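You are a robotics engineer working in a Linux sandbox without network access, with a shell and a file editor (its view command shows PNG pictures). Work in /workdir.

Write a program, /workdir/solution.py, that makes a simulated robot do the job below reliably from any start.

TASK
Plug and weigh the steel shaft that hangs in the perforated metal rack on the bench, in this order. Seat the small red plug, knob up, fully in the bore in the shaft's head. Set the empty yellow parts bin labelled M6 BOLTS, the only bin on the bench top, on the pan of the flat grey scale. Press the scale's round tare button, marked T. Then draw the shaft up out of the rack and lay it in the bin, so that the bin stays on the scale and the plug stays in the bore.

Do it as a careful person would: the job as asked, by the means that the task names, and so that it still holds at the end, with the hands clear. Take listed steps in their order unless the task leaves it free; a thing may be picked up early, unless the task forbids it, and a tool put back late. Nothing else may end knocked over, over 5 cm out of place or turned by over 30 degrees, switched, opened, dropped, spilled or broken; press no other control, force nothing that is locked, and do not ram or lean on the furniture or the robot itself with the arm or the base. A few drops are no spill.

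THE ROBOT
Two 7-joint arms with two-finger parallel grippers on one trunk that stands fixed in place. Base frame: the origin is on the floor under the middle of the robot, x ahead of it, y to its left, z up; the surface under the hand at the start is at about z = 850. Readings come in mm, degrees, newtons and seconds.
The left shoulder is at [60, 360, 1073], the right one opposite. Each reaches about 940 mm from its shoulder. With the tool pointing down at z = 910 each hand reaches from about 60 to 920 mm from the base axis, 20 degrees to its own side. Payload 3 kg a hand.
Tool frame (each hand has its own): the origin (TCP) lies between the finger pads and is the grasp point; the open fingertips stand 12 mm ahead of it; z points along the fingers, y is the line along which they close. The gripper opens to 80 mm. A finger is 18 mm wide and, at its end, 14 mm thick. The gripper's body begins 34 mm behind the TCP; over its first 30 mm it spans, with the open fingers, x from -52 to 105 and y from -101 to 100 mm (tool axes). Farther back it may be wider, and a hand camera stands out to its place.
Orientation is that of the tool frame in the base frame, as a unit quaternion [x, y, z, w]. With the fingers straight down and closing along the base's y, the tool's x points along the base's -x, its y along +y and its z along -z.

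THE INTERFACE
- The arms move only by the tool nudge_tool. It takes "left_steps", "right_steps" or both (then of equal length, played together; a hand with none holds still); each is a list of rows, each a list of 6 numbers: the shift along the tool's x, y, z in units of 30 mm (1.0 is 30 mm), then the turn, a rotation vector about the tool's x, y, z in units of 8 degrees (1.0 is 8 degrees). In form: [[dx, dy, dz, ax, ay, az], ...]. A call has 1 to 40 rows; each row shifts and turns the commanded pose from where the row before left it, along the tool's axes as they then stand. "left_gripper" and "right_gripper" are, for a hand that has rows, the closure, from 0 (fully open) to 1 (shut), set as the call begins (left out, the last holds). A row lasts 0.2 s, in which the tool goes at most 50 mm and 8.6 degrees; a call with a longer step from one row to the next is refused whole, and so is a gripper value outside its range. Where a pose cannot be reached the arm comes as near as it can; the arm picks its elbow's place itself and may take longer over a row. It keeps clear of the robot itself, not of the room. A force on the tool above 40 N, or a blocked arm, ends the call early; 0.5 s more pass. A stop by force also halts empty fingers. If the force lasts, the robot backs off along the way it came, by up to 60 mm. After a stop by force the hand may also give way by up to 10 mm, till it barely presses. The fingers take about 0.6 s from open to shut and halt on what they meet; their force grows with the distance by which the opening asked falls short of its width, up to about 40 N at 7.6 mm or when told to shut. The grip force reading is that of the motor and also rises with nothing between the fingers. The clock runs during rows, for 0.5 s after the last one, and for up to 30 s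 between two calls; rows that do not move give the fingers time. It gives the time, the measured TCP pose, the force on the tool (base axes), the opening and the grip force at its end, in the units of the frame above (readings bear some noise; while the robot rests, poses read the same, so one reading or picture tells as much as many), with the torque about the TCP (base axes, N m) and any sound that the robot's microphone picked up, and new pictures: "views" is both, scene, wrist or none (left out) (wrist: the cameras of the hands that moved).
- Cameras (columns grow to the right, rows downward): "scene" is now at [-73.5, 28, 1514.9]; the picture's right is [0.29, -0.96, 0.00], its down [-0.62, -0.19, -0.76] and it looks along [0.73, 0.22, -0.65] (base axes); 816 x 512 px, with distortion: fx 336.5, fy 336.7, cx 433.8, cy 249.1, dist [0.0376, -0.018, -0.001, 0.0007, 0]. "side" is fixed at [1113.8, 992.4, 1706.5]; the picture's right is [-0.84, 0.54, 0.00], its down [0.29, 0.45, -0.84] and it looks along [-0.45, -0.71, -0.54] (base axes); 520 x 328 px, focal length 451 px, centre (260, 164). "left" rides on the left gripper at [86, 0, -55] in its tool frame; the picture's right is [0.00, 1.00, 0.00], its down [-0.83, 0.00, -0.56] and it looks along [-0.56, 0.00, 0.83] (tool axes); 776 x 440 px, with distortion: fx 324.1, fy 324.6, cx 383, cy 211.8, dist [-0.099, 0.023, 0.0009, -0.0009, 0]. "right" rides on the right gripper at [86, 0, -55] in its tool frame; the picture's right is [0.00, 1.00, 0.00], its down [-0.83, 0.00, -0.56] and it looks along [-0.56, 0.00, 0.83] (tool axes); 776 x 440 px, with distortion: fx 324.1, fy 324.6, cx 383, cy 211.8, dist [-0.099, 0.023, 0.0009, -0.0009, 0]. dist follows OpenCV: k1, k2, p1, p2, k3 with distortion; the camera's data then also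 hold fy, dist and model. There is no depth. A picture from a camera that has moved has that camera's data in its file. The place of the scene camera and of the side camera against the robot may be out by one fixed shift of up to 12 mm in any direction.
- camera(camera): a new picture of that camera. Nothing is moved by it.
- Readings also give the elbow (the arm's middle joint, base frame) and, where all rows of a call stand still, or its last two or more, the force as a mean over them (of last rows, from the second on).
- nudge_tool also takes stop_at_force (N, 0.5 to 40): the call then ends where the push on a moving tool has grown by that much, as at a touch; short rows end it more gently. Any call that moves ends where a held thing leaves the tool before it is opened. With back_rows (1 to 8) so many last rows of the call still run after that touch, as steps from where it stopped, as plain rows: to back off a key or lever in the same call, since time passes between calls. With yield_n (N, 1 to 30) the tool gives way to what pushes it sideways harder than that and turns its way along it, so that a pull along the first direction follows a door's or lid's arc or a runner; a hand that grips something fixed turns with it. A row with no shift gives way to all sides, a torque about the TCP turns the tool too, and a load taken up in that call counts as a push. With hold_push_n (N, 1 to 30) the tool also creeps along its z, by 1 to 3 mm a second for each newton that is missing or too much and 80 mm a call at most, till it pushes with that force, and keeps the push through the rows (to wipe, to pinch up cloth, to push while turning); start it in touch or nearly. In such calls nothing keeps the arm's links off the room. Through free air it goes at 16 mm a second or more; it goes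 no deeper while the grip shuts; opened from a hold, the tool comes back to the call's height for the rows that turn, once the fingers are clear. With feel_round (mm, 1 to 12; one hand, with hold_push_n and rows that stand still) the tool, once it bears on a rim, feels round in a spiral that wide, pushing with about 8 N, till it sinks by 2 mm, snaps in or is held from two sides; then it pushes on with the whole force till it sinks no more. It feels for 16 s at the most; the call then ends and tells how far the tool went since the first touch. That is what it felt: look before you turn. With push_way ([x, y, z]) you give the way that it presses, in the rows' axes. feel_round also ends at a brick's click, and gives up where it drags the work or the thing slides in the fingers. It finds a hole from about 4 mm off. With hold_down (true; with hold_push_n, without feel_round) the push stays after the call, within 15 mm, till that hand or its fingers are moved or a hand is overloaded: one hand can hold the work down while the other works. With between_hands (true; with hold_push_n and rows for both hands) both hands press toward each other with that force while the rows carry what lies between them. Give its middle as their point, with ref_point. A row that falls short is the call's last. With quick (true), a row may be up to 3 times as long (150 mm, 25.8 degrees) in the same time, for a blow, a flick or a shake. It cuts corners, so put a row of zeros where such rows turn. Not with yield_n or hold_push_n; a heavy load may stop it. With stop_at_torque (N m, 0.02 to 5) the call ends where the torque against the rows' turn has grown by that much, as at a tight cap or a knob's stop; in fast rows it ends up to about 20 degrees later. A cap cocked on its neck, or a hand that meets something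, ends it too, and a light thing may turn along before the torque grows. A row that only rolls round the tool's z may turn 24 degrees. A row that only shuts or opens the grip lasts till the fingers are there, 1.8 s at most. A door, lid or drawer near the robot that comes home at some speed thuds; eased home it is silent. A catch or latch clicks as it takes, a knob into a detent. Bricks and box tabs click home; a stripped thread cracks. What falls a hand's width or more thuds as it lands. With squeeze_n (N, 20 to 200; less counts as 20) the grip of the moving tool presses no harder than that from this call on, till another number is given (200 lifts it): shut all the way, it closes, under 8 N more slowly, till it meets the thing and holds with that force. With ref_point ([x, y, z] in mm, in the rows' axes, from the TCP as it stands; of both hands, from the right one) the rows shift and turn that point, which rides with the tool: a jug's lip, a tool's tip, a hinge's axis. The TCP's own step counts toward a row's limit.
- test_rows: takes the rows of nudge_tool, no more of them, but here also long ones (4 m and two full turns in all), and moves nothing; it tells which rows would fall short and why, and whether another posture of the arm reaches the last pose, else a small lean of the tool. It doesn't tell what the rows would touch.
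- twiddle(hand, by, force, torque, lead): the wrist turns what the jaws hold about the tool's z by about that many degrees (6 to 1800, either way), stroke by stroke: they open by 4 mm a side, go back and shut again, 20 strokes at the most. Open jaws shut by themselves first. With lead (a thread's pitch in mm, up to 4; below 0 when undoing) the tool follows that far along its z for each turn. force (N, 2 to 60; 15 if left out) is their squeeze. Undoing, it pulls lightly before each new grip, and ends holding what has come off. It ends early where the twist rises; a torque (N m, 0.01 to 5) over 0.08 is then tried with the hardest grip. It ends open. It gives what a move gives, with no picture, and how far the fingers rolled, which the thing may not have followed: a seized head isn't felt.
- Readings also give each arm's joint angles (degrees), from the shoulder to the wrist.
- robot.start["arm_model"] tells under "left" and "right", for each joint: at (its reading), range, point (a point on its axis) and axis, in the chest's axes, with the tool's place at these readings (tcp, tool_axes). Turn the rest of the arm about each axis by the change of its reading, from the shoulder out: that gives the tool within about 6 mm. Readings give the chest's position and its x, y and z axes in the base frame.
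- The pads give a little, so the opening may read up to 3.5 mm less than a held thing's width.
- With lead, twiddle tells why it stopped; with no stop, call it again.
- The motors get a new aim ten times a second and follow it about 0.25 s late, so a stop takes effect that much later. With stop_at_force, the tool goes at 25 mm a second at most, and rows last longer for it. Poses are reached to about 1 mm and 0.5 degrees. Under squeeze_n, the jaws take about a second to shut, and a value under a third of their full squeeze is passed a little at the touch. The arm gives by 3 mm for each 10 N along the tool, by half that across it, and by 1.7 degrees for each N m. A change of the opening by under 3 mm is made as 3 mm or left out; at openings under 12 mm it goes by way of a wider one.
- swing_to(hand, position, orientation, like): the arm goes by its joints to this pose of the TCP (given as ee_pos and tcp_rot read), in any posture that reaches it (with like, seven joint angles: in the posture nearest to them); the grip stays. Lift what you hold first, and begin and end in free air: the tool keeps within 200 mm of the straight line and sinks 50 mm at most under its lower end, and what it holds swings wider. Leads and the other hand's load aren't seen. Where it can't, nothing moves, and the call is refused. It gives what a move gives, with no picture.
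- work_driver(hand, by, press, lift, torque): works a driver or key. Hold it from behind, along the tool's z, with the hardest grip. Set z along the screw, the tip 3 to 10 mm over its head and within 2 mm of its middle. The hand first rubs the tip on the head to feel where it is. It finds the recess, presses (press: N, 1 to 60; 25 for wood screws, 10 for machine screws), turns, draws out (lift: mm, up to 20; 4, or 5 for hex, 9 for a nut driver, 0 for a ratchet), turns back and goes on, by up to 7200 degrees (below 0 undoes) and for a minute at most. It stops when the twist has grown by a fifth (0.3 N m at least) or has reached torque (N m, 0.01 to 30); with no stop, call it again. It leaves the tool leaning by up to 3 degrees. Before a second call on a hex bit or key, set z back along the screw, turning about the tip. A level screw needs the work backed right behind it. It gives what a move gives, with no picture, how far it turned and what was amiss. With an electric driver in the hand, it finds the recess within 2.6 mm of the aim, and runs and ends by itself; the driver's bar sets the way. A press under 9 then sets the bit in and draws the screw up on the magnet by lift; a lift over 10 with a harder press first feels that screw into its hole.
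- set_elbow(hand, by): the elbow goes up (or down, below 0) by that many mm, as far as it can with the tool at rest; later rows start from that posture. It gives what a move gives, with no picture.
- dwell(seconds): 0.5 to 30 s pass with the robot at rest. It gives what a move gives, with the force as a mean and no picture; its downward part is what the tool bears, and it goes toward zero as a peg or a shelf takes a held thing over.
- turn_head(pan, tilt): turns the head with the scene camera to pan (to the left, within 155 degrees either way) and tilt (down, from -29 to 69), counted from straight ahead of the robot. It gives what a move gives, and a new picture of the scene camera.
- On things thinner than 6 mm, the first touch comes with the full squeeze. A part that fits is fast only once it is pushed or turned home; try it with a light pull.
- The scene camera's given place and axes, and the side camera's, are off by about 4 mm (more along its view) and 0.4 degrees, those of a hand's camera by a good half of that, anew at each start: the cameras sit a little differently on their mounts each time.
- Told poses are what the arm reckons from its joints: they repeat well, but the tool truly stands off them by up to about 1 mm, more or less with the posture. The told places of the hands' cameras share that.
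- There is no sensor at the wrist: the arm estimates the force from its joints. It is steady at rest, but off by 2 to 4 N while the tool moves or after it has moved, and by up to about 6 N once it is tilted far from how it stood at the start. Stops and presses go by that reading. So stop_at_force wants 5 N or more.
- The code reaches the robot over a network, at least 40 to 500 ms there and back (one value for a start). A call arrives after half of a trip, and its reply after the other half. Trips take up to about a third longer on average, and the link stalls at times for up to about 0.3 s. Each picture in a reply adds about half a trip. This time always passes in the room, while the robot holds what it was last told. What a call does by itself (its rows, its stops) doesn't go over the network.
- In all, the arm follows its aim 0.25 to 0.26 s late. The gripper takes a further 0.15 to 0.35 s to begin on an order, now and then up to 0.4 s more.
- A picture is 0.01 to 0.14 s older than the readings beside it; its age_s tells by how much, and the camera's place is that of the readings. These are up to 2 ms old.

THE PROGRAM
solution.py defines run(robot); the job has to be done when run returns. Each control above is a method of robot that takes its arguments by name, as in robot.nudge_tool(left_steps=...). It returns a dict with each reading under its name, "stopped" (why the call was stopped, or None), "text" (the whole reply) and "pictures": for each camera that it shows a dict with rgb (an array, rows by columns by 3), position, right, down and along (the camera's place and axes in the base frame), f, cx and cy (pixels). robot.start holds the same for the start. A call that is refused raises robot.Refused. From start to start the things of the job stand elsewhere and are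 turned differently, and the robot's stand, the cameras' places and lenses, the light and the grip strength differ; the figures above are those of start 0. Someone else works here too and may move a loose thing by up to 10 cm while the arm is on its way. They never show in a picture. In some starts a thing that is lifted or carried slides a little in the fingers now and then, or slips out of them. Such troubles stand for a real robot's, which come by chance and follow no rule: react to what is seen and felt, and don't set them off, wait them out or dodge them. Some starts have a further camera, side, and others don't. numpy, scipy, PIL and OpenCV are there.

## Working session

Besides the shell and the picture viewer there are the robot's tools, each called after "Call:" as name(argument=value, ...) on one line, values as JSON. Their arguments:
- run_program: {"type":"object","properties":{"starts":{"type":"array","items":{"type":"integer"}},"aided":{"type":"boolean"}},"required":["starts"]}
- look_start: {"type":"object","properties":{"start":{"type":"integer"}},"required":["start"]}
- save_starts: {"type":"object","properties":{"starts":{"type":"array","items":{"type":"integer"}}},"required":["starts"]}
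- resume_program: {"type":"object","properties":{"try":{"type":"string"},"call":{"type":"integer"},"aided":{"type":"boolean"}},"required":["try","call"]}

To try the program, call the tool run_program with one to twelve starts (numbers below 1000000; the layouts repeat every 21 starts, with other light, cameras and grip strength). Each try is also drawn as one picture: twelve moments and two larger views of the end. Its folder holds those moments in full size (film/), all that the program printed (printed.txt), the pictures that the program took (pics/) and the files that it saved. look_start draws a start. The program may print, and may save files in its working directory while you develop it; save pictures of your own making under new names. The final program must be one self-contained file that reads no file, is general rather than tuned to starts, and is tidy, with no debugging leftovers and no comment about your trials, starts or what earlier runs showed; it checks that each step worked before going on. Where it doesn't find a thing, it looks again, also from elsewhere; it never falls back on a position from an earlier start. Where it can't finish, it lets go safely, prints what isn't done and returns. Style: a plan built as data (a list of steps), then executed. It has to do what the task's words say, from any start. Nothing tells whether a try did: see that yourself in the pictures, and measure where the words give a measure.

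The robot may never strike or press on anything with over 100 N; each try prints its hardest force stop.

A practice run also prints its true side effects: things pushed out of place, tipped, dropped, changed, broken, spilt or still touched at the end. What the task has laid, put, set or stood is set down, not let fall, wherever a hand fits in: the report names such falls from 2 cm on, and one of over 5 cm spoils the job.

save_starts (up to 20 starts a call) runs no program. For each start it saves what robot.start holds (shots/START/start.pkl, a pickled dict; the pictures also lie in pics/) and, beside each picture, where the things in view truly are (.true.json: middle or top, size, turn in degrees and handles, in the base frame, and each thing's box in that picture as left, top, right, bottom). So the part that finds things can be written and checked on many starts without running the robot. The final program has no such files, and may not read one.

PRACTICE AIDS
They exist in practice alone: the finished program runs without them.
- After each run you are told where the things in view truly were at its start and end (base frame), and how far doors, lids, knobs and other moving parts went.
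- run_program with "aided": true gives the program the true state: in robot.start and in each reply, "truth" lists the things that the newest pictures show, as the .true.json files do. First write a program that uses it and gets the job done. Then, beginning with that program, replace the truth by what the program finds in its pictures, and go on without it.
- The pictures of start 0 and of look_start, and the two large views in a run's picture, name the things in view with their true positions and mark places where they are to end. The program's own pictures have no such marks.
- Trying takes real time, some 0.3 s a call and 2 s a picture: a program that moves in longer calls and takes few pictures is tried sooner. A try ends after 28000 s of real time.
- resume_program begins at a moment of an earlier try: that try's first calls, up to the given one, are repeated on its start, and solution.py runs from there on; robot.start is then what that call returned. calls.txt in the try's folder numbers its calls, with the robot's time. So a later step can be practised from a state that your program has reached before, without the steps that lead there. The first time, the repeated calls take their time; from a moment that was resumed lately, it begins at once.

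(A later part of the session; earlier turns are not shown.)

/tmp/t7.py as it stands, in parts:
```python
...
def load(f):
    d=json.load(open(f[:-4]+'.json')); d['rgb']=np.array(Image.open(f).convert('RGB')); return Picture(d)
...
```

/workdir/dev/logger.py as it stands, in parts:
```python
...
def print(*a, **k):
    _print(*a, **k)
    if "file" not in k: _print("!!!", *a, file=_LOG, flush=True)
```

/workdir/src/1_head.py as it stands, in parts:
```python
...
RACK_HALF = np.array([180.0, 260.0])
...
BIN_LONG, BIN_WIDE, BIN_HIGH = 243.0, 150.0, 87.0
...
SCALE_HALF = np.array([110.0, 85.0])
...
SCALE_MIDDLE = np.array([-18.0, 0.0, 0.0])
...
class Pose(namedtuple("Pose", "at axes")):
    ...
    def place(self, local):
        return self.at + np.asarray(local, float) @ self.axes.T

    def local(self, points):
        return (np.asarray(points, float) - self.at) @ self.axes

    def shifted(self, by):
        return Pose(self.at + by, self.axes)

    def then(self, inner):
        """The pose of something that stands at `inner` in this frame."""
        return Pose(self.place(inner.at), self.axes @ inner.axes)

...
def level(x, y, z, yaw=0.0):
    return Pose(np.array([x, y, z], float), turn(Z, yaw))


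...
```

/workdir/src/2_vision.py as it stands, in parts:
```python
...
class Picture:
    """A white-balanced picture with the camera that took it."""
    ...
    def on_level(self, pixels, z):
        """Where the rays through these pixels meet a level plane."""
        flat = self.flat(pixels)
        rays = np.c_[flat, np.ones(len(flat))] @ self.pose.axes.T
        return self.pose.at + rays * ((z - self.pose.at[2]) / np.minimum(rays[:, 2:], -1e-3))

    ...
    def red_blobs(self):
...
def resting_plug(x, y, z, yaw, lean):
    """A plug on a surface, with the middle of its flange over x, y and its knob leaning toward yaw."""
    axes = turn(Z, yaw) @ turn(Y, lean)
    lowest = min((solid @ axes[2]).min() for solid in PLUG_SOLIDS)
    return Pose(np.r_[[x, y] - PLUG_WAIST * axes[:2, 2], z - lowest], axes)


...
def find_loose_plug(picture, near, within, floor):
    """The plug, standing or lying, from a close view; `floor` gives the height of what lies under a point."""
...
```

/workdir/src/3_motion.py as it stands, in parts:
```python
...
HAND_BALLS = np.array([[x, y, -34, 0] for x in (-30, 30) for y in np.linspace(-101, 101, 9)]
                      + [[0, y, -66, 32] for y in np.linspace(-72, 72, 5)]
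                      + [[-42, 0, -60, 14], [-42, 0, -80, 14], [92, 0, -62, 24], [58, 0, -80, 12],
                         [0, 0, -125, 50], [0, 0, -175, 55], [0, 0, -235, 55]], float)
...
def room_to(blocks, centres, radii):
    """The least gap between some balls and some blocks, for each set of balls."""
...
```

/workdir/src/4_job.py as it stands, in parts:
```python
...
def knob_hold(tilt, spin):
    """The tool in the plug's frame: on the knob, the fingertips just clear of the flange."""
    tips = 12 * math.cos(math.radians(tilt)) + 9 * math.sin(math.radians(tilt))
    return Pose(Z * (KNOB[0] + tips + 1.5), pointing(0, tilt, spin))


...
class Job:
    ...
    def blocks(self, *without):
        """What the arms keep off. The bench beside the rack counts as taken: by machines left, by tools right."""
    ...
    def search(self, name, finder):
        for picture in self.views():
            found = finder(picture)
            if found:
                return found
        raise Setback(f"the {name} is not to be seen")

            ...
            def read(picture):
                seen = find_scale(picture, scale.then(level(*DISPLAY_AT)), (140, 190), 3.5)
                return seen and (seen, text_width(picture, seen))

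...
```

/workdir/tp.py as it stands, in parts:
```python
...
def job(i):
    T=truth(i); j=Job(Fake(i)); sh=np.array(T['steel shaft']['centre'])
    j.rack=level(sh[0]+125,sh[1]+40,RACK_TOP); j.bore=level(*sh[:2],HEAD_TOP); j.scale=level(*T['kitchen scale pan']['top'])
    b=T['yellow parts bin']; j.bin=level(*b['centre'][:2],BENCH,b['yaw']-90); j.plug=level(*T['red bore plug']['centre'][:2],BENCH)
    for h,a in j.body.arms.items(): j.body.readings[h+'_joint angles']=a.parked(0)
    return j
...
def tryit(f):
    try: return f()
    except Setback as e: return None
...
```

View /tmp/m.png

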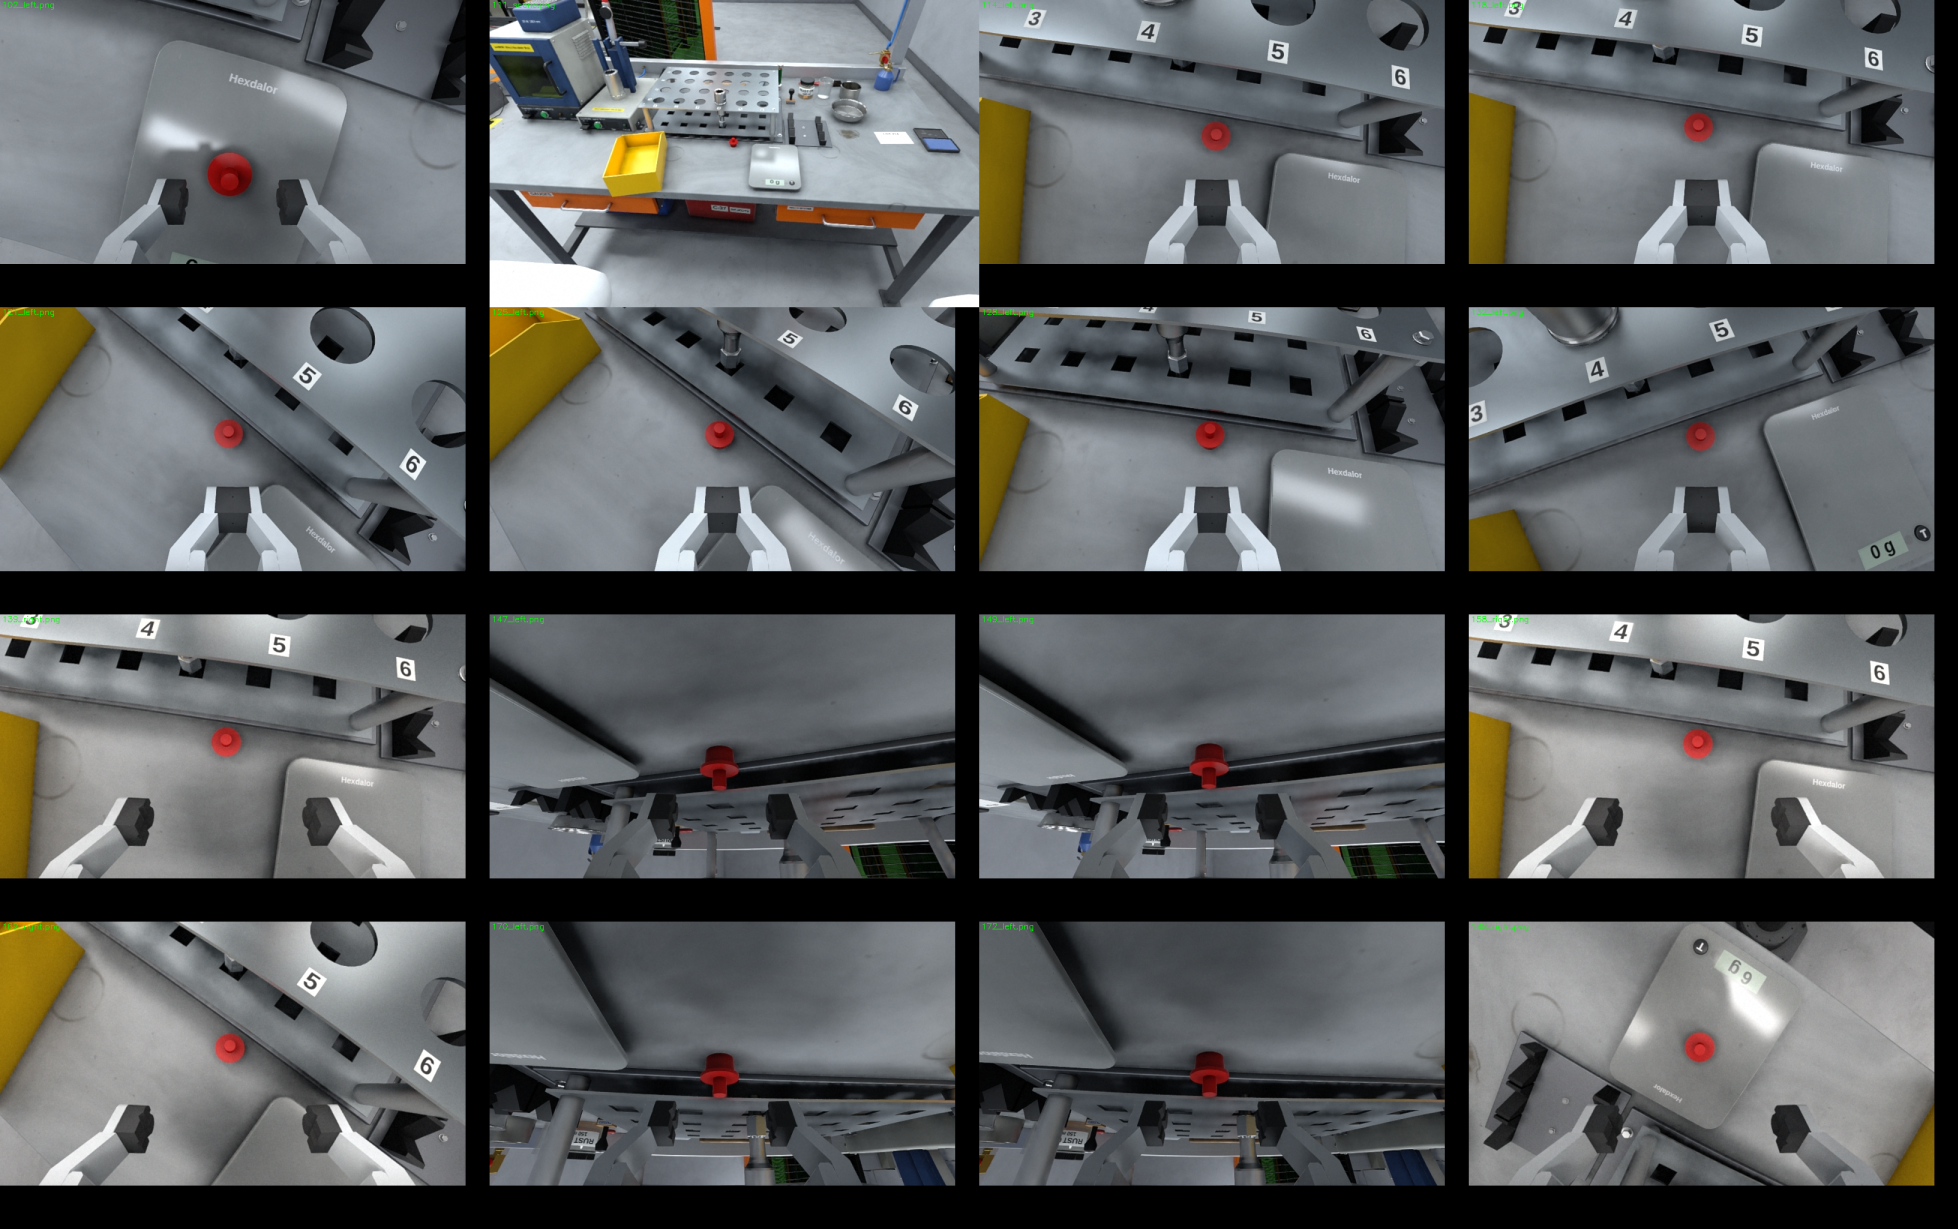

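```bash
cd /workdir && cat tp.py; cat tp2.py; ls shots | head -50; cat runs/041_start2001/log.txt | head -60 | cut -c1-200
```

```text
# offline planner test with true places
import json,pickle,glob,time,sys
exec(''.join(open(f).read() for f in sorted(glob.glob('src/[1234]*.py'))))
np.set_printoptions(precision=1,suppress=True,linewidth=200)
def truth(i):
    T={}
    for f in glob.glob(f'shots/{i}/pics/*.true.json'):
        for t in json.load(open(f))['things']: T[t['name']]=t
    return T
class Fake:
    def __init__(s,i): s.start=pickle.load(open(f'shots/{i}/start.pkl','rb'))
def job(i):
    T=truth(i); j=Job(Fake(i)); sh=np.array(T['steel shaft']['centre'])
    j.rack=level(sh[0]+125,sh[1]+40,RACK_TOP); j.bore=level(*sh[:2],HEAD_TOP); j.scale=level(*T['kitchen scale pan']['top'])
    b=T['yellow parts bin']; j.bin=level(*b['centre'][:2],BENCH,b['yaw']-90); j.plug=level(*T['red bore plug']['centre'][:2],BENCH)
    for h,a in j.body.arms.items(): j.body.readings[h+'_joint angles']=a.parked(0)
    return j
def show(r):
    if r is None: return 'NONE'
    return r.hand[0]+' %.0f '%r.score+' '.join(f'{k}={v:.0f}' if isinstance(v,(float,int)) else f'{k}={v.yaw:.0f}/{v.lean:.0f}@{v.at[2]:.0f}' if isinstance(v,Pose) else f'{k}={v}' for k,v in (r.choice._asdict().items() if r.choice else []))
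def tryit(f):
    try: return f()
    except Setback as e: return None
if __name__=='__main__':
  for i in map(int,sys.argv[1:]) if sys.argv[1:] else range(21):
    j=job(i); t=time.time(); r=tryit(j.plug_route); print(i,j.bore.at[:2],'PLUG',show(r),'%.1fs'%(time.time()-t))
    if r and r.choice.goal=='pan': j.plug=j.scale; print('      then',show(tryit(j.plug_route)))
    print('    LAY',[show(j.shaft_route(j.scale.then(level(*BIN_AT,lip)))) for lip in (90,-90)])
    for k in range(3):
        t=time.time(); r=tryit(j.bin_route); print('    BIN %.0f'%j.bin.yaw,show(r),'%.1fs'%(time.time()-t))
        if r is None: break
        j.bin=r.choice.goal
        if j.bin.at[2]>860: break
    aims = [(pointing(j.scale.yaw + aside, tilt, spin), abs(aside) / 5 + abs(tilt - 30) / 10) for aside, tilt, spin in itertools.product((0, 8, -8), (22, 28, 35, 45), (0, 180))]
    print('    TARE',show(j.body.choose([Option(hand, j.tare_way(axes), cost, None) for hand in SIDE for axes, cost in aims], j.blocks("scale"))))
from tp import *
rng=np.random.default_rng(int(sys.argv[1]))
for n in range(int(sys.argv[2])):
    i=int(rng.integers(21)); j=job(i)
    while True:
        xy=j.bore.at[:2]+[rng.uniform(-300,-70),rng.uniform(-400,50)]
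        if (abs(j.bin.local(np.r_[xy,850])[:2])>[140,95]).any(): break
    j.plug=resting_plug(*xy,j.floor(np.r_[xy,850]),rng.uniform(-180,180),rng.choice([0,ON_STEM,ON_KNOB])); s=f'{i} {xy-j.bore.at[:2]} yaw {j.plug.yaw:.0f} lean {j.plug.lean:.0f}: '
    for k in range(5):
        t=time.time(); r=tryit(j.plug_route)
        if r is None: s+='NONE'; break
        m=r.choice; s+=f'{r.hand[0]}{r.score:.0f} {m.goal}/{m.lean:.0f}{"S"*m.steep} {time.time()-t:.1f}s | '
        if m.goal=='bore': break
        j.plug=r.way[-2].then(m.hold.inverse())
        if j.plug.lean<30: j.plug=level(*j.plug.at[:2],j.floor(j.plug.at))
    print(s)
0
1
10
11
12
13
14
15
16
17
18
19
2
20
21
22
23
24
25
26
27
28
29
3
30
31
32
33
34
35
36
37
38
39
4
5
6
7
8
9
  1 t=2 travel>travel>swing l [ 268.6  360.  1681.8] F[-0.2 -1.1 -0.9] g80.0 dJ0
  2 t=4 travel>travel>swing r [ 268.2 -360.3 1682.2] F[2.  2.4 0.7] g80.0 dJ0
  3 t=4 survey>overview>head_picture turn_head {'pan': 4.6, 'tilt': 40.5}
        share 0.29/0.2
      find_rack -> [938. 234. 990.] yaw 1.0 (0.3s)
      find_scale -> [631.4 -24.4 868. ] yaw 1.0 (1.4s)
        share 0.81/0.65
      find_bin -> [579.8 442.3 850. ] yaw 14.5 (0.1s)
  4 t=10 travel>travel>swing l [ 793.9  253.9 1175.3] F[ 1.  -1.6 -0.5] g80.0 dJ0
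  5 t=10 view_bore>inspect>picture camera {'camera': 'left'}
      find_bore -> [ 800.   179.2 1038. ] yaw 0.0 (0.1s)
  6 t=12 travel>travel>swing l [ 536.6  -21.9 1038.7] F[ 0.9 -0.2 -0.6] g80.0 dJ0
  7 t=12 close_up>inspect>picture camera {'camera': 'left'}
      find_scale -> [621.5 -28.6 868. ] yaw 1.0 (0.7s)
      text_width -> 28.5 (0.0s)
  8 t=15 travel>swing>swing l [ 550.9  179.1 1419.7] F[ 0.4 -0.3  0.1] g80.0 dJ0
  9 t=18 travel>travel>swing l [ 270.2  360.4 1681.2] F[ 0.6  0.5 -1. ] g80.0 dJ0
 10 t=20 travel>swing>swing r [ 559.2 -355.9 1389.8] F[ 1.6  1.1 -1.4] g80.0 dJ0
 11 t=21 travel>travel>swing r [ 589.  -351.1 1008.2] F[-0.6 -1.9 -2.6] g80.0 dJ0
 12 t=21 close_up>inspect>picture camera {'camera': 'right'}
      find_loose_plug -> [ 560.9 -356.9  850. ] yaw 0.1 (0.1s)
      choose(168) -> ('left', 19, 'hold=-180/150@[ 0.   0.  35.9] pick=-30 goal=bore put=-14 lean=0 steep=0 slant=0') (0.8s)
 13 t=25 travel>swing>swing r [ 559.8 -355.9 1388.4] F[ 2.3  1.7 -1.1] g80.0 dJ0
 14 t=26 travel>travel>swing r [ 269.2 -359.2 1681.3] F[1.9 0.5 2.5] g80.0 dJ0
 15 t=32 travel>travel>swing l [ 800.3  179.4 1157.9] F[-0.2 -1.6 -1. ] g80.0 dJ1
 16 t=32 sight_bore>begin>can_follow test ok
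 17 t=34 approach_plug>sight_bore>move l [ 799.8  179.5 1086.8] F[ 0.9 -1.  -0.9] g80.0 |J20,24,-7,94,5,32,-183|
 18 t=34 approach_plug>sight_bore>picture camera {'camera': 'left'}
      find_bore -> [ 801.6  179.2 1038. ] yaw 0.0 (0.0s)
 19 t=35 approach_plug>sight_bore>rise l [ 800.1  179.1 1157.3] F[ 0.4 -0.7 -0.4] g80.0 |J19,22,-6,87,4,42,-182|
 20 t=37 travel>travel>swing l [ 560.5 -356.7  987. ] F[ 0.   1.3 -1.8] g80.0 dJ2
 21 t=37 hover_over_plug>begin>can_follow test ok
 22 t=38 approach_plug>hover_over_plug>move l [ 560.7 -357.2  918.9] F[ 0.5 -2.2 -0.2] g50.0 |J58,63,-3,51,-16,40,-142|
 23 t=38 approach_plug>hover_over_plug>picture camera {'camera': 'left'}
      find_loose_plug -> [ 560.6 -357.   850. ] yaw 0.1 (0.1s)
 24 t=40 seat_plug>take_plug>move l [ 561.  -357.2  911.8] F[-2.2 -1.  -0.3] g50.0 |J58,64,-3,50,-16,40,-142|
 25 t=42 seat_plug>take_plug>feel l [ 560.6 -356.8  885.3] F[-0.6 -0.6 -0.8] g50.0 |J58,66,-3,50,-17,38,-142|
 26 t=44 take_plug>grasp>grip l [ 560.5 -356.8  885.5] F[-0.6 -0.7 -0.7] g10.7 |J58,66,-3,50,-17,38,-142|
 27 t=48 seat_plug>carry>move l [ 802.4  179.9 1086.5] F[-0.6 -1.  -1.6] g10.7 |J18,24,-5,93,3,32,-182|
 28 t=49 seat_plug>insert_plug>rise l [ 802.9  179.9 1116.6] F[-1.1  0.2 -1.5] g10.7 |J17,23,-4,91,3,36,-182|
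 29 t=49 seat_plug>insert_plug>picture camera {'camera': 'left'}
        share 0.72/0.4
      find_held_plug -> [ 803.8  177.9 1079.8] yaw -14.0 lean 1.4 (0.1s)
 30 t=51 insert_plug>carry>move l [ 802.4  183.8 1085.9] F[-0.4 -1.8 -0.1] g10.7 |J10,25,3,92,18,36,-191|
 31 t=54 seat_plug>insert_plug>feel l [ 801.8  184.4 1071.9] F[ 0.7 -0.3  1. ] g10.7 |J9,25,3,93,18,34,-192| STOP stopped in row 11 (left hand): the force on the tool changed by as much as was asked; 
 32 t=56 seat_plug>insert_plug>press_along l [ 804.2  189.3 1066.3] F[-2.8 -1.   2.1] g10.7 |J8,26,4,93,19,34,-193|
 33 t=59 seat_plug>insert_plug>press_along l [ 802.   183.6 1057.6] F[-0.8  0.   6.4] g10.7 |J17,26,-4,95,4,30,-183|
 34 t=61 seat_plug>insert_plug>feel l [ 802.8  182.8 1057.7] F[-1.7 -0.6  2.7] g10.8 |J16,26,-4,95,4,28,-183| STOP stopped in row 7 (left hand): the force on the tool changed by as much as was asked; 
 35 t=63 seat_plug>release>grip l [ 803.1  182.8 1057.2] F[ 0.  -0.1  0.9] g49.8 |J16,26,-4,95,4,28,-183|
 36 t=64 attempt>seat_plug>rise l [ 802.9  183.3 1087.2] F[ 0.1 -0.3  0.2] g49.8 |J16,24,-3,93,3,32,-182|
 37 t=65 attempt>seat_plug>move l [ 801.8  179.  1156.7] F[ 0.1 -1.4 -1. ] g49.8 |J16,22,-3,87,1,42,-181|
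 38 t=65 attempt>plug_is_seated>picture camera {'camera': 'left'}
        share 1.00/0.64
      find_plug_on_shaft -> [ 800.9  179.1 1021.5] yaw 0.0 (0.3s)
 39 t=70 travel>travel>swing l [ 269.5  360.4 1681.7] F[ 0.3  0.8 -2.4] g49.8 dJ0
 40 t=73 travel>swing>swing r [ 541.4 -204.2 1411.3] F[ 1.5  1.2 -0.8] g80.0 dJ1
 41 t=75 travel>travel>swing r [ 527.3  -30.1 1039.7] F[-1.6 -1.8  0. ] g80.0 dJ0
 42 t=75 close_up>inspect>picture camera {'camera': 'right'}
      find_scale -> [622.5 -31.5 868. ] yaw 1.0 (0.6s)
      text_width -> 29.0 (0.0s)
```

```bash
cd /workdir && cat > /tmp/t8.py <<'EOF'
import sys; sys.path.insert(0,'/workdir')
from tp import *
from PIL import Image
def pic(p):
    d=json.load(open(p+'.json')); d['rgb']=np.array(Image.open(p+'.png').convert('RGB')); return Picture(d)
for run,names in (('040_start2001','114_left 118_left 121_left 128_left 139_right 147_left 158_right 162_right'.split()),):
    for n in names:
        P=pic(f'runs/{run}/pics/{n}')
        b=P.red_blobs()[0]; p=P.on_level(b.middle,867)[0]
        q=find_loose_plug(P,np.r_[p[:2],850],130,lambda p:850.)
        print(n,q and (q.at,q.lean))
j=job(6); print(j.rack.at,j.bore.at,j.scale.at,j.bin.at,j.bin.yaw)
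EOF
python3 /tmp/t8.py; ls runs/040_start2009/pics | grep png | tr '\n' ' '
```

```text
114_left (array([721.2, 127.3, 850. ]), 0.0)
118_left (array([721.7, 127.3, 850. ]), 0.0)
121_left (array([721.7, 128.2, 850. ]), 0.0)
128_left (array([723.7, 127.5, 850. ]), 0.0)
139_right (array([718.7, 129.3, 850. ]), 0.0)
147_left (array([721.8, 129. , 850. ]), 0.0)
158_right (array([718.9, 129.2, 850. ]), 0.0)
162_right (array([718.2, 128.7, 850. ]), 0.0)
[925. 222. 990.] [ 800.  182. 1038.] [623. -30. 868.] [575. 433. 850.] 13.0
000_left.png 000_right.png 000_scene.png 000_side.png 003_scene.png 006_left.png 011_right.png 014_right.png 019_right.png 025_right.png 027_right.png 039_scene.png 042_left.png 046_left.png 054_right.png 060_right.png 063_right.png 077_right.png 083_right.png 090_right.png 093_right.png 101_right.png 112_right.png 118_left.png 120_left.png 125_left.png 140_right.png 142_right.png 160_right.png 162_right.png 165_right.png 184_right.png 185_right.png 188_right.png 
```

```bash
cd /workdir && cat > /tmp/t9.py <<'EOF'
import sys; sys.path.insert(0,'/workdir')
from tp import *
from multiprocessing import Pool
def one(a):
    i,d,y,lean,yaw=a
    j=job(i); xy=np.array([j.rack.at[0]-180-d, j.bore.at[1]+y])
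    if (abs(j.bin.local(np.r_[xy,850])[:2])<[140,95]).all(): return a,'-',0
    if (abs(j.scale.local(np.r_[xy,850])-SCALE_MIDDLE)[:2]<SCALE_HALF+17).all(): return a,'-',0
    j.plug=resting_plug(*xy,850.,yaw,lean); t=time.time()
    r=tryit(j.plug_route)
    return a,('X' if r is None else r.choice.goal[0]+('%d'%min(9,max(0,r.score+10)//3))),time.time()-t
if __name__=='__main__':
    lean=float(sys.argv[1]); yaw=float(sys.argv[2])
    L=[0,3,6,9,14,17]; D=[20,26,34,45,60,80]; Yv=[-120,-55,0,60]
    A=[(i,d,y,lean,yaw) for i in L for y in Yv for d in D]
    with Pool() as p: R={a:(s,t) for a,s,t in p.map(one,A)}
    for i in L:
        print(i,' | '.join(' '.join('%-2s'%R[(i,d,y,lean,yaw)][0] for d in D) for y in Yv))
    print('max t',max(t for s,t in R.values()))
EOF
nproc; export OMP_NUM_THREADS=1 OPENBLAS_NUM_THREADS=1; time python3 /tmp/t9.py 0 0
```

```text
2
0 -  -  -  -  -  -  | X  X  X  X  p2 b3 | X  X  X  X  X  -  | X  X  X  X  -  - 
3 -  -  -  -  -  -  | X  X  X  X  X  X  | X  X  -  -  -  -  | -  -  -  -  -  - 
6 -  -  -  -  -  -  | X  X  p3 p7 b6 b7 | X  X  p3 p6 b6 b9 | X  X  p3 p6 b5 b9
9 -  -  -  -  -  -  | X  X  X  X  X  X  | -  -  -  -  -  -  | X  X  -  -  -  - 
14 -  -  -  -  -  -  | X  X  X  X  X  X  | X  X  X  X  X  X  | X  X  X  -  -  - 
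17 -  -  -  -  -  -  | X  X  p3 p6 b6 b7 | X  X  X  X  X  X  | X  X  -  -  -  - 
max t 2.793846845626831
real	1m11.304s
user	2m9.867s
sys	0m0.204s
```

```bash
cd /workdir && cat slips.py; cat > /tmp/lay.py <<'EOF'
import sys; sys.path.insert(0,'/workdir')
from tp import *
W=7;S=0.3
tiles=[]
for i in range(21):
    j=job(i); im=np.full((int(900*S),int(1500*S),3),255,np.uint8)
    o=j.bore.at
    def px(p): return (int((o[1]+650-p[1])*S),int((o[0]+100-p[0])*S))
    def rect(P,h,c): cv2.polylines(im,[np.array([px(P.place([a*h[0],b*h[1],0])) for a,b in((1,1),(1,-1),(-1,-1),(-1,1))])],True,c,1)
    rect(j.rack,RACK_HALF,(90,90,90)); rect(j.scale.then(level(*SCALE_MIDDLE)),SCALE_HALF,(0,120,0)); rect(j.bin,(BIN_LONG/2,BIN_WIDE/2),(0,180,220))
    cv2.circle(im,px(j.plug.at),5,(0,0,255),-1); cv2.circle(im,px(o),6,(0,0,0),1)
    for h,a in j.body.arms.items(): cv2.circle(im,px(a.shoulder),10,(255,0,0),1)
    cv2.putText(im,str(i),(5,20),0,0.7,(0,0,0),2); cv2.rectangle(im,(0,0),(im.shape[1]-1,im.shape[0]-1),(200,200,200))
    tiles.append(im)
tiles+= [tiles[0]*0+255]*3
cv2.imwrite('/tmp/lay.png',np.vstack([np.hstack(tiles[k:k+4]) for k in range(0,24,4)]))
EOF
python3 /tmp/lay.py
```

```text
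import re,glob,sys,numpy as np
for d in sorted(sum([glob.glob(f'runs/{p}*') for p in sys.argv[1:]],[])):
    g=None
    for l in open(d+'/log.txt'):
        m=re.search(r'(\S+) ([lr]) \[ *(\S+) +(\S+) +([\d.]+) *\]',l)
        if not m: continue
        p=np.array(m.groups()[2:],float)
        if 'grip' in m[1] and 'release' not in m[1]: g=p
        if 'left the tool' in l: print(d[5:],m[1],re.search(r'row \d+',l)[0],(p-g).round(0),p.round(0))
```

View /tmp/lay.png

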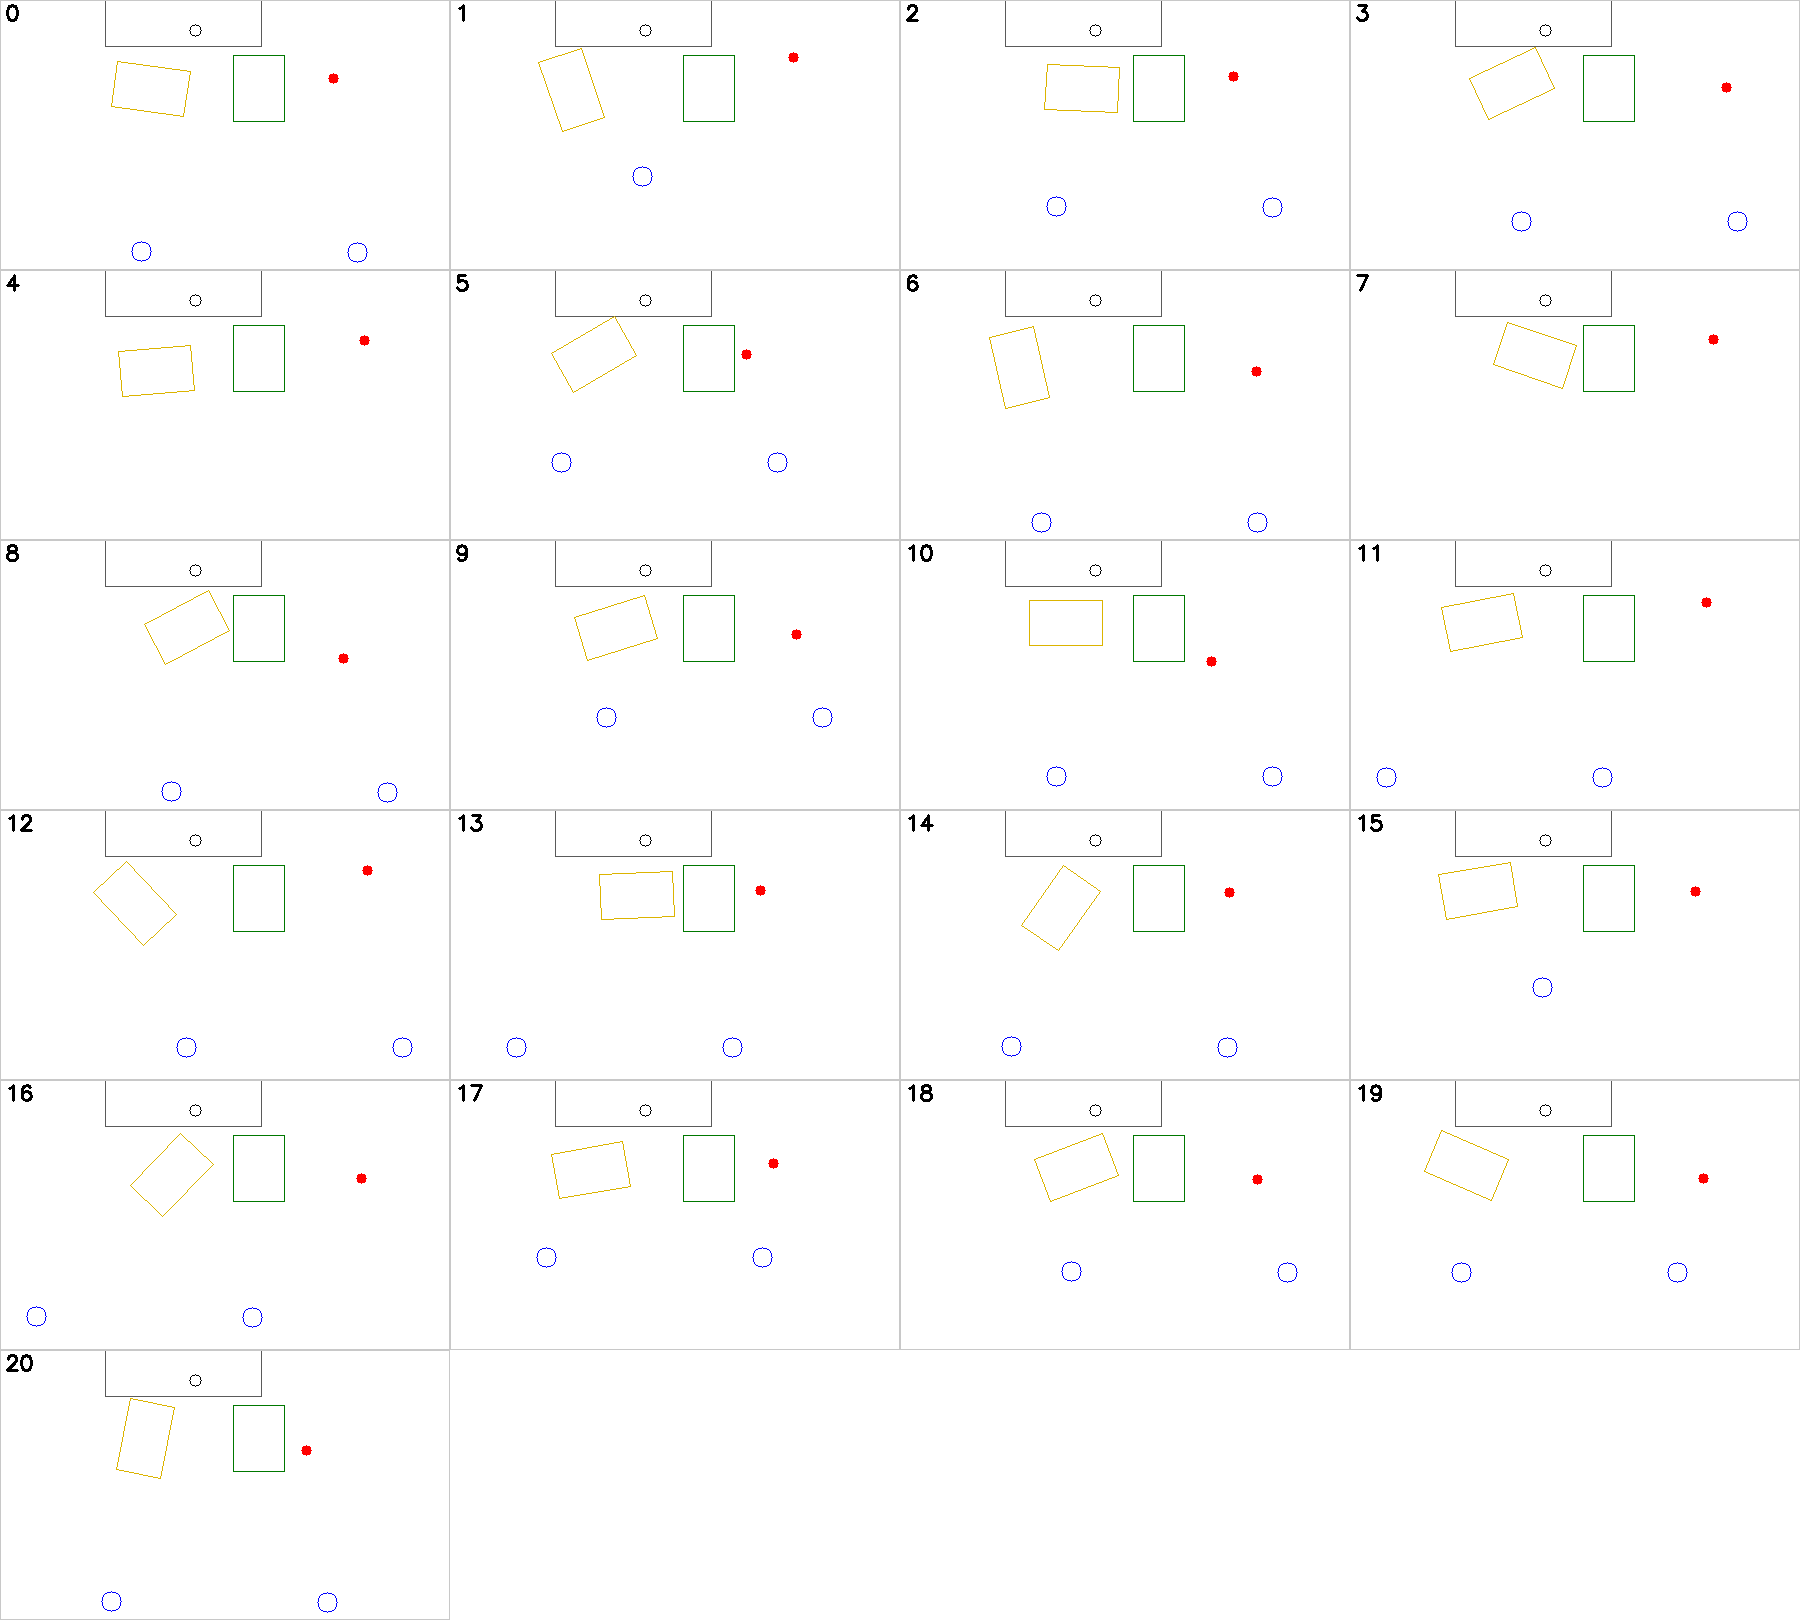

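```bash
cd /workdir && cat > /tmp/land.py <<'EOF'
import re,glob,numpy as np
for d in sorted(glob.glob('runs/0[2-4]*')):
    if d[5:8] in('037','038','039'): continue
    try: L=open(d+'/log.txt').read().split('\n')
    except: continue
    bore=None
    for k,l in enumerate(L):
        m=re.search(r'find_bore -> \[(.*?)\]',l)
        if m: bore=np.array(m[1].split(),float)
        if 'left the tool' in l and ('plug' in l.split()[2] if len(l.split())>2 else False):
            p=np.array(re.search(r' [lr] \[(.*?)\]',l)[1].split(),float)
            nxt=next((x for x in L[k:] if re.search(r'find_loose_plug -> \[|find_plug_on_shaft -> \[',x)),None)
            q=nxt and np.array(re.search(r'\[(.*?)\]',nxt)[1].split(),float)
            lean=nxt and re.search(r'lean (\S+)',nxt)
            print(d[5:].ljust(15),'stop at',(p-bore*[1,1,0]).round(0),'->',None if q is None else (q-bore*[1,1,0]).round(0),lean and lean[1])
EOF
python3 /tmp/land.py; cat dev/drop.py; cat dev/faults.py | head -40
```

```text
027_start27     stop at [ -37.  -21. 1085.] -> [-87. -48. 863.] 76.0
035_start67     stop at [-167. -296.  929.] -> [-142. -369.  850.] None

# ---- test hook: let the plug go once just above the bore
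_carry = Job.carry
_dropped = []
def _drop(self, hand, way, gaps, name, **o):
    if name == "plug" and o.get("swing") == 4 and not _dropped and length(self.bore.at[:2] - [750, 82]) > 25:
        _dropped.append(1)
        rng = np.random.default_rng(int(self.bore.at[0] * 1000) % 9973)
        off = np.r_[rng.uniform(-4, 4, 2), rng.uniform(-3, 12)]
        _carry(self, hand, [way[-1].shifted(off)], gaps, name, **o)
        self.body.grip(hand, 30); self.body.grip(hand, 30); self.holding = None
        raise Setback(f"hook: dropped at {off}")
    _carry(self, hand, way, gaps, name, **o)
Job.carry = _drop
PLAN[3:] = []

# ---- test hooks: reject a good hold once at chosen stages
_ch = Job.check_hold
_count = {}
_FAULTS = {}
def _check(self, hand, gaps, name):
    _ch(self, hand, gaps, name)
    if not _FAULTS:
        k = int(self.bore.at[0] > 675) + 2 * int(self.bore.at[1] > 150)
        _FAULTS.update([dict(plug={1}, bin={1}, shaft={1}), dict(plug={2}, bin={2}, shaft={2}),
                        dict(plug={5}, bin=set(), shaft={3, 8}), dict(plug={7}, bin=set(), shaft={6})][k])
    _count[name] = _count.get(name, 0) + 1
    if _count[name] in _FAULTS[name]:
        raise Setback(f"hook: fault {name} {_count[name]}")
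Job.check_hold = _check
```

```bash
cd /workdir && for p in 027 028 029 030 031 032 033 034 035 036 040 041; do n=$(ls -d runs/${p}_* 2>/dev/null | wc -l); echo "== $p ($n)"; for d in runs/${p}_*; do [ -f $d/printed.txt ] && { s=$(grep -v '^Done' $d/printed.txt | sed 's/.*: //' | cut -c1-40 | uniq -c | tr -s ' ' | tr '\n' ';'); [ -n "$s" ] && echo "$(basename $d) $s" | cut -c1-260; }; done; done; grep -h "left the tool" runs/0[23]*/log.txt | awk '{print $3}' | sort | uniq -c
```

```text
== 027 (12)
027_start27  1 the plug is not in the hand;
027_start30  1 the bin is not in the hand;
027_start31  1 the bin is not in the hand; 1 the shaft is not in the hand;
== 028 (12)
028_start34  1 the bin is not in the hand; 1 the shaft is not in the hand;
028_start36  10 it found no way there; nothing moved; 1 set the bin on the scale; press the tare;
028_start39  1 the shaft is not in the hand;
028_start41  1 the bin is not in the hand;
== 029 (1)
029_start36  1 left [ 392. -141.6 1149.9] [ 55.5 26.7; 1 right [ 269.8 -360.4 1681.7] [ 0. -44.; 1 range [-164. -99. -164. 27. -164. -3; 1 f1 OK [ 269.3 360.3 1682.2] [ 0.4 -44.; 1 the arm is stretched; short by 14.0 mm a;
== 030 (1)
030_start36  1 [0.9, 0.5, 0.0, 0.0]}; 1 it found no way there; nothing moved;
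== 031 (6)
== 032 (12)
032_start50  1 the bin is not in the hand;
== 033 (4)
033_start13  1 plug belief shifted; 1 the plug is not where it was; 1 bin belief shifted; 1 the bin is not where it was;
033_start15  1 plug belief shifted; 1 the plug is not where it was; 1 bin belief shifted; 1 the bin is not where it was;
033_start17  1 plug belief shifted; 1 the plug is not where it was; 1 bin belief shifted; 2 the bin is not where it was; 2 the bin is not in the hand;
033_start9  1 plug belief shifted; 1 the left arm finds no way to its next po; 1 bin belief shifted; 1 the bin is not where it was; 1 the shaft is not in the hand;
== 034 (4)
034_start10  1 the plug is not in the hand; 1 fault plug 7; 1 the shaft is not in the hand; 1 fault shaft 6; 2 the shaft is not in the hand;
034_start14  1 fault plug 2; 1 fault bin 2; 1 fault shaft 2; 1 the shaft is not in the hand;
034_start18  1 fault plug 5; 1 fault shaft 3; 1 fault shaft 8;
034_start19  1 fault plug 1; 1 fault bin 1; 1 fault shaft 1;
== 035 (12)
035_start67  1 the plug is not in the hand;
== 036 (11)
036_start1001  1 the plug is not in the hand; 1 the left hand fell short of its aim; 12 the plug is not where it was; 1 seat the plug in the shaft's bore; set t;
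036_start1008  2 the bin is not in the hand;
== 040 (12)
040_start2000  1 the plug is not in the hand;
040_start2001  2 the plug is not in the hand; 6 no arm can take the plug; 1 the fingers met something on their way d; 1 no arm can take the plug;
040_start2005  1 the plug is not in the hand; 1 the shaft is not held right;
040_start2006  8 the plug is not where it was;
040_start2007  1 the bin is not in the hand;
040_start2009  1 the plug is not in the hand; 2 no arm can take the plug;
== 041 (4)
041_start2005  1 the plug is not in the hand; 2 the bin is not in the hand; 2 the shaft is not in the hand;
041_start2006  1 the bin is not to be seen;
041_start2009  1 the plug is not in the hand; 1 the bin is not in the hand;
      2 _drop>carry>move
      1 _run_code>attempt>make_safe
     12 lay_shaft>carry>move
     13 place_bin>carry>move
      2 seat_plug>carry>move
      1 take_plug>grasp>grip
```

```bash
cd /workdir && cat > /tmp/t10.py <<'EOF'
import sys; sys.path.insert(0,'/workdir')
from tp import *
# hand-only room for holds at a standing plug d in front of the rack
j=job(6); j.bin=j.bin.shifted(400*Y)
names=["bench","plate","base","inside","left post","right post","machines","tools","jars","shaft","scale","bin"]
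B=dict(zip(names,j.blocks()))
for y in (-100,-55,0):
  for d in (18,24,30,40):
    j.plug=level(j.rack.at[0]-180-d,j.bore.at[1]+y,850)
    s=''
    for tilt,spin in [(30,180),(45,180),(52,180),(60,180),(10,0),(18,0),(25,0),(32,0)]:
        best=(-99,'')
        for az in range(-60,61,15):
            g=j.plug.then(level(0,0,0,az)).then(knob_hold(tilt,spin))
            c=g.place(HAND_BALLS[:,:3])
            r=min((float(room_to([b],c,HAND_BALLS[:,3])),n) for n,b in B.items())
            best=max(best,(r[0],r[1][:5]+'@%d'%az))
        s+=' %d/%d:%.0f %s;'%(tilt,spin,*best)
    print(y,d,s)
EOF
python3 /tmp/t10.py
```

```text
-100 18  30/180:-28 plate@45; 45/180:-19 plate@30; 52/180:-14 plate@-45; 60/180:-3 plate@0; 10/0:-11 plate@0; 18/0:-10 plate@15; 25/0:-5 plate@-15; 32/0:6 plate@0;
-100 24  30/180:-28 plate@45; 45/180:-18 plate@-45; 52/180:-9 plate@-45; 60/180:3 plate@0; 10/0:-6 plate@0; 18/0:-7 insid@-30; 25/0:1 plate@-15; 32/0:10 plate@-15;
-100 30  30/180:-27 insid@60; 45/180:-13 plate@-45; 52/180:-4 plate@-45; 60/180:5 scale@0; 10/0:-6 plate@-30; 18/0:-2 plate@-30; 25/0:7 plate@-15; 32/0:14 plate@-15;
-100 40  30/180:-17 insid@60; 45/180:-3 plate@-45; 52/180:5 plate@-30; 60/180:5 scale@0; 10/0:-2 plate@-30; 18/0:7 plate@-15; 25/0:16 plate@-15; 32/0:16 bench@-15;
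-55 18  30/180:-28 plate@45; 45/180:-19 plate@45; 52/180:-14 plate@45; 60/180:-3 plate@0; 10/0:-11 plate@0; 18/0:-10 plate@15; 25/0:-5 plate@15; 32/0:6 plate@0;
-55 24  30/180:-28 plate@45; 45/180:-18 plate@45; 52/180:-9 plate@45; 60/180:3 plate@0; 10/0:-6 plate@15; 18/0:-7 insid@30; 25/0:1 plate@15; 32/0:10 plate@15;
-55 30  30/180:-27 insid@60; 45/180:-13 plate@45; 52/180:-4 plate@45; 60/180:8 plate@-30; 10/0:-6 plate@30; 18/0:-2 plate@30; 25/0:7 plate@15; 32/0:14 plate@15;
-55 40  30/180:-17 insid@60; 45/180:-3 plate@45; 52/180:5 plate@30; 60/180:8 scale@-30; 10/0:-2 plate@30; 18/0:7 plate@15; 25/0:16 plate@15; 32/0:16 bench@15;
0 18  30/180:-28 plate@45; 45/180:-19 plate@45; 52/180:-14 plate@45; 60/180:-3 plate@0; 10/0:-11 plate@0; 18/0:-10 plate@15; 25/0:-5 plate@15; 32/0:6 plate@0;
0 24  30/180:-28 plate@45; 45/180:-18 plate@45; 52/180:-9 plate@45; 60/180:3 plate@0; 10/0:-6 plate@15; 18/0:-7 insid@30; 25/0:1 plate@15; 32/0:10 plate@15;
0 30  30/180:-27 insid@60; 45/180:-13 plate@45; 52/180:-4 plate@45; 60/180:9 plate@0; 10/0:-6 plate@30; 18/0:-2 plate@30; 25/0:7 plate@15; 32/0:14 plate@15;
0 40  30/180:-17 insid@60; 45/180:-3 plate@45; 52/180:5 plate@30; 60/180:14 bench@30; 10/0:-2 plate@30; 18/0:7 plate@15; 25/0:16 plate@15; 32/0:16 bench@15;
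```

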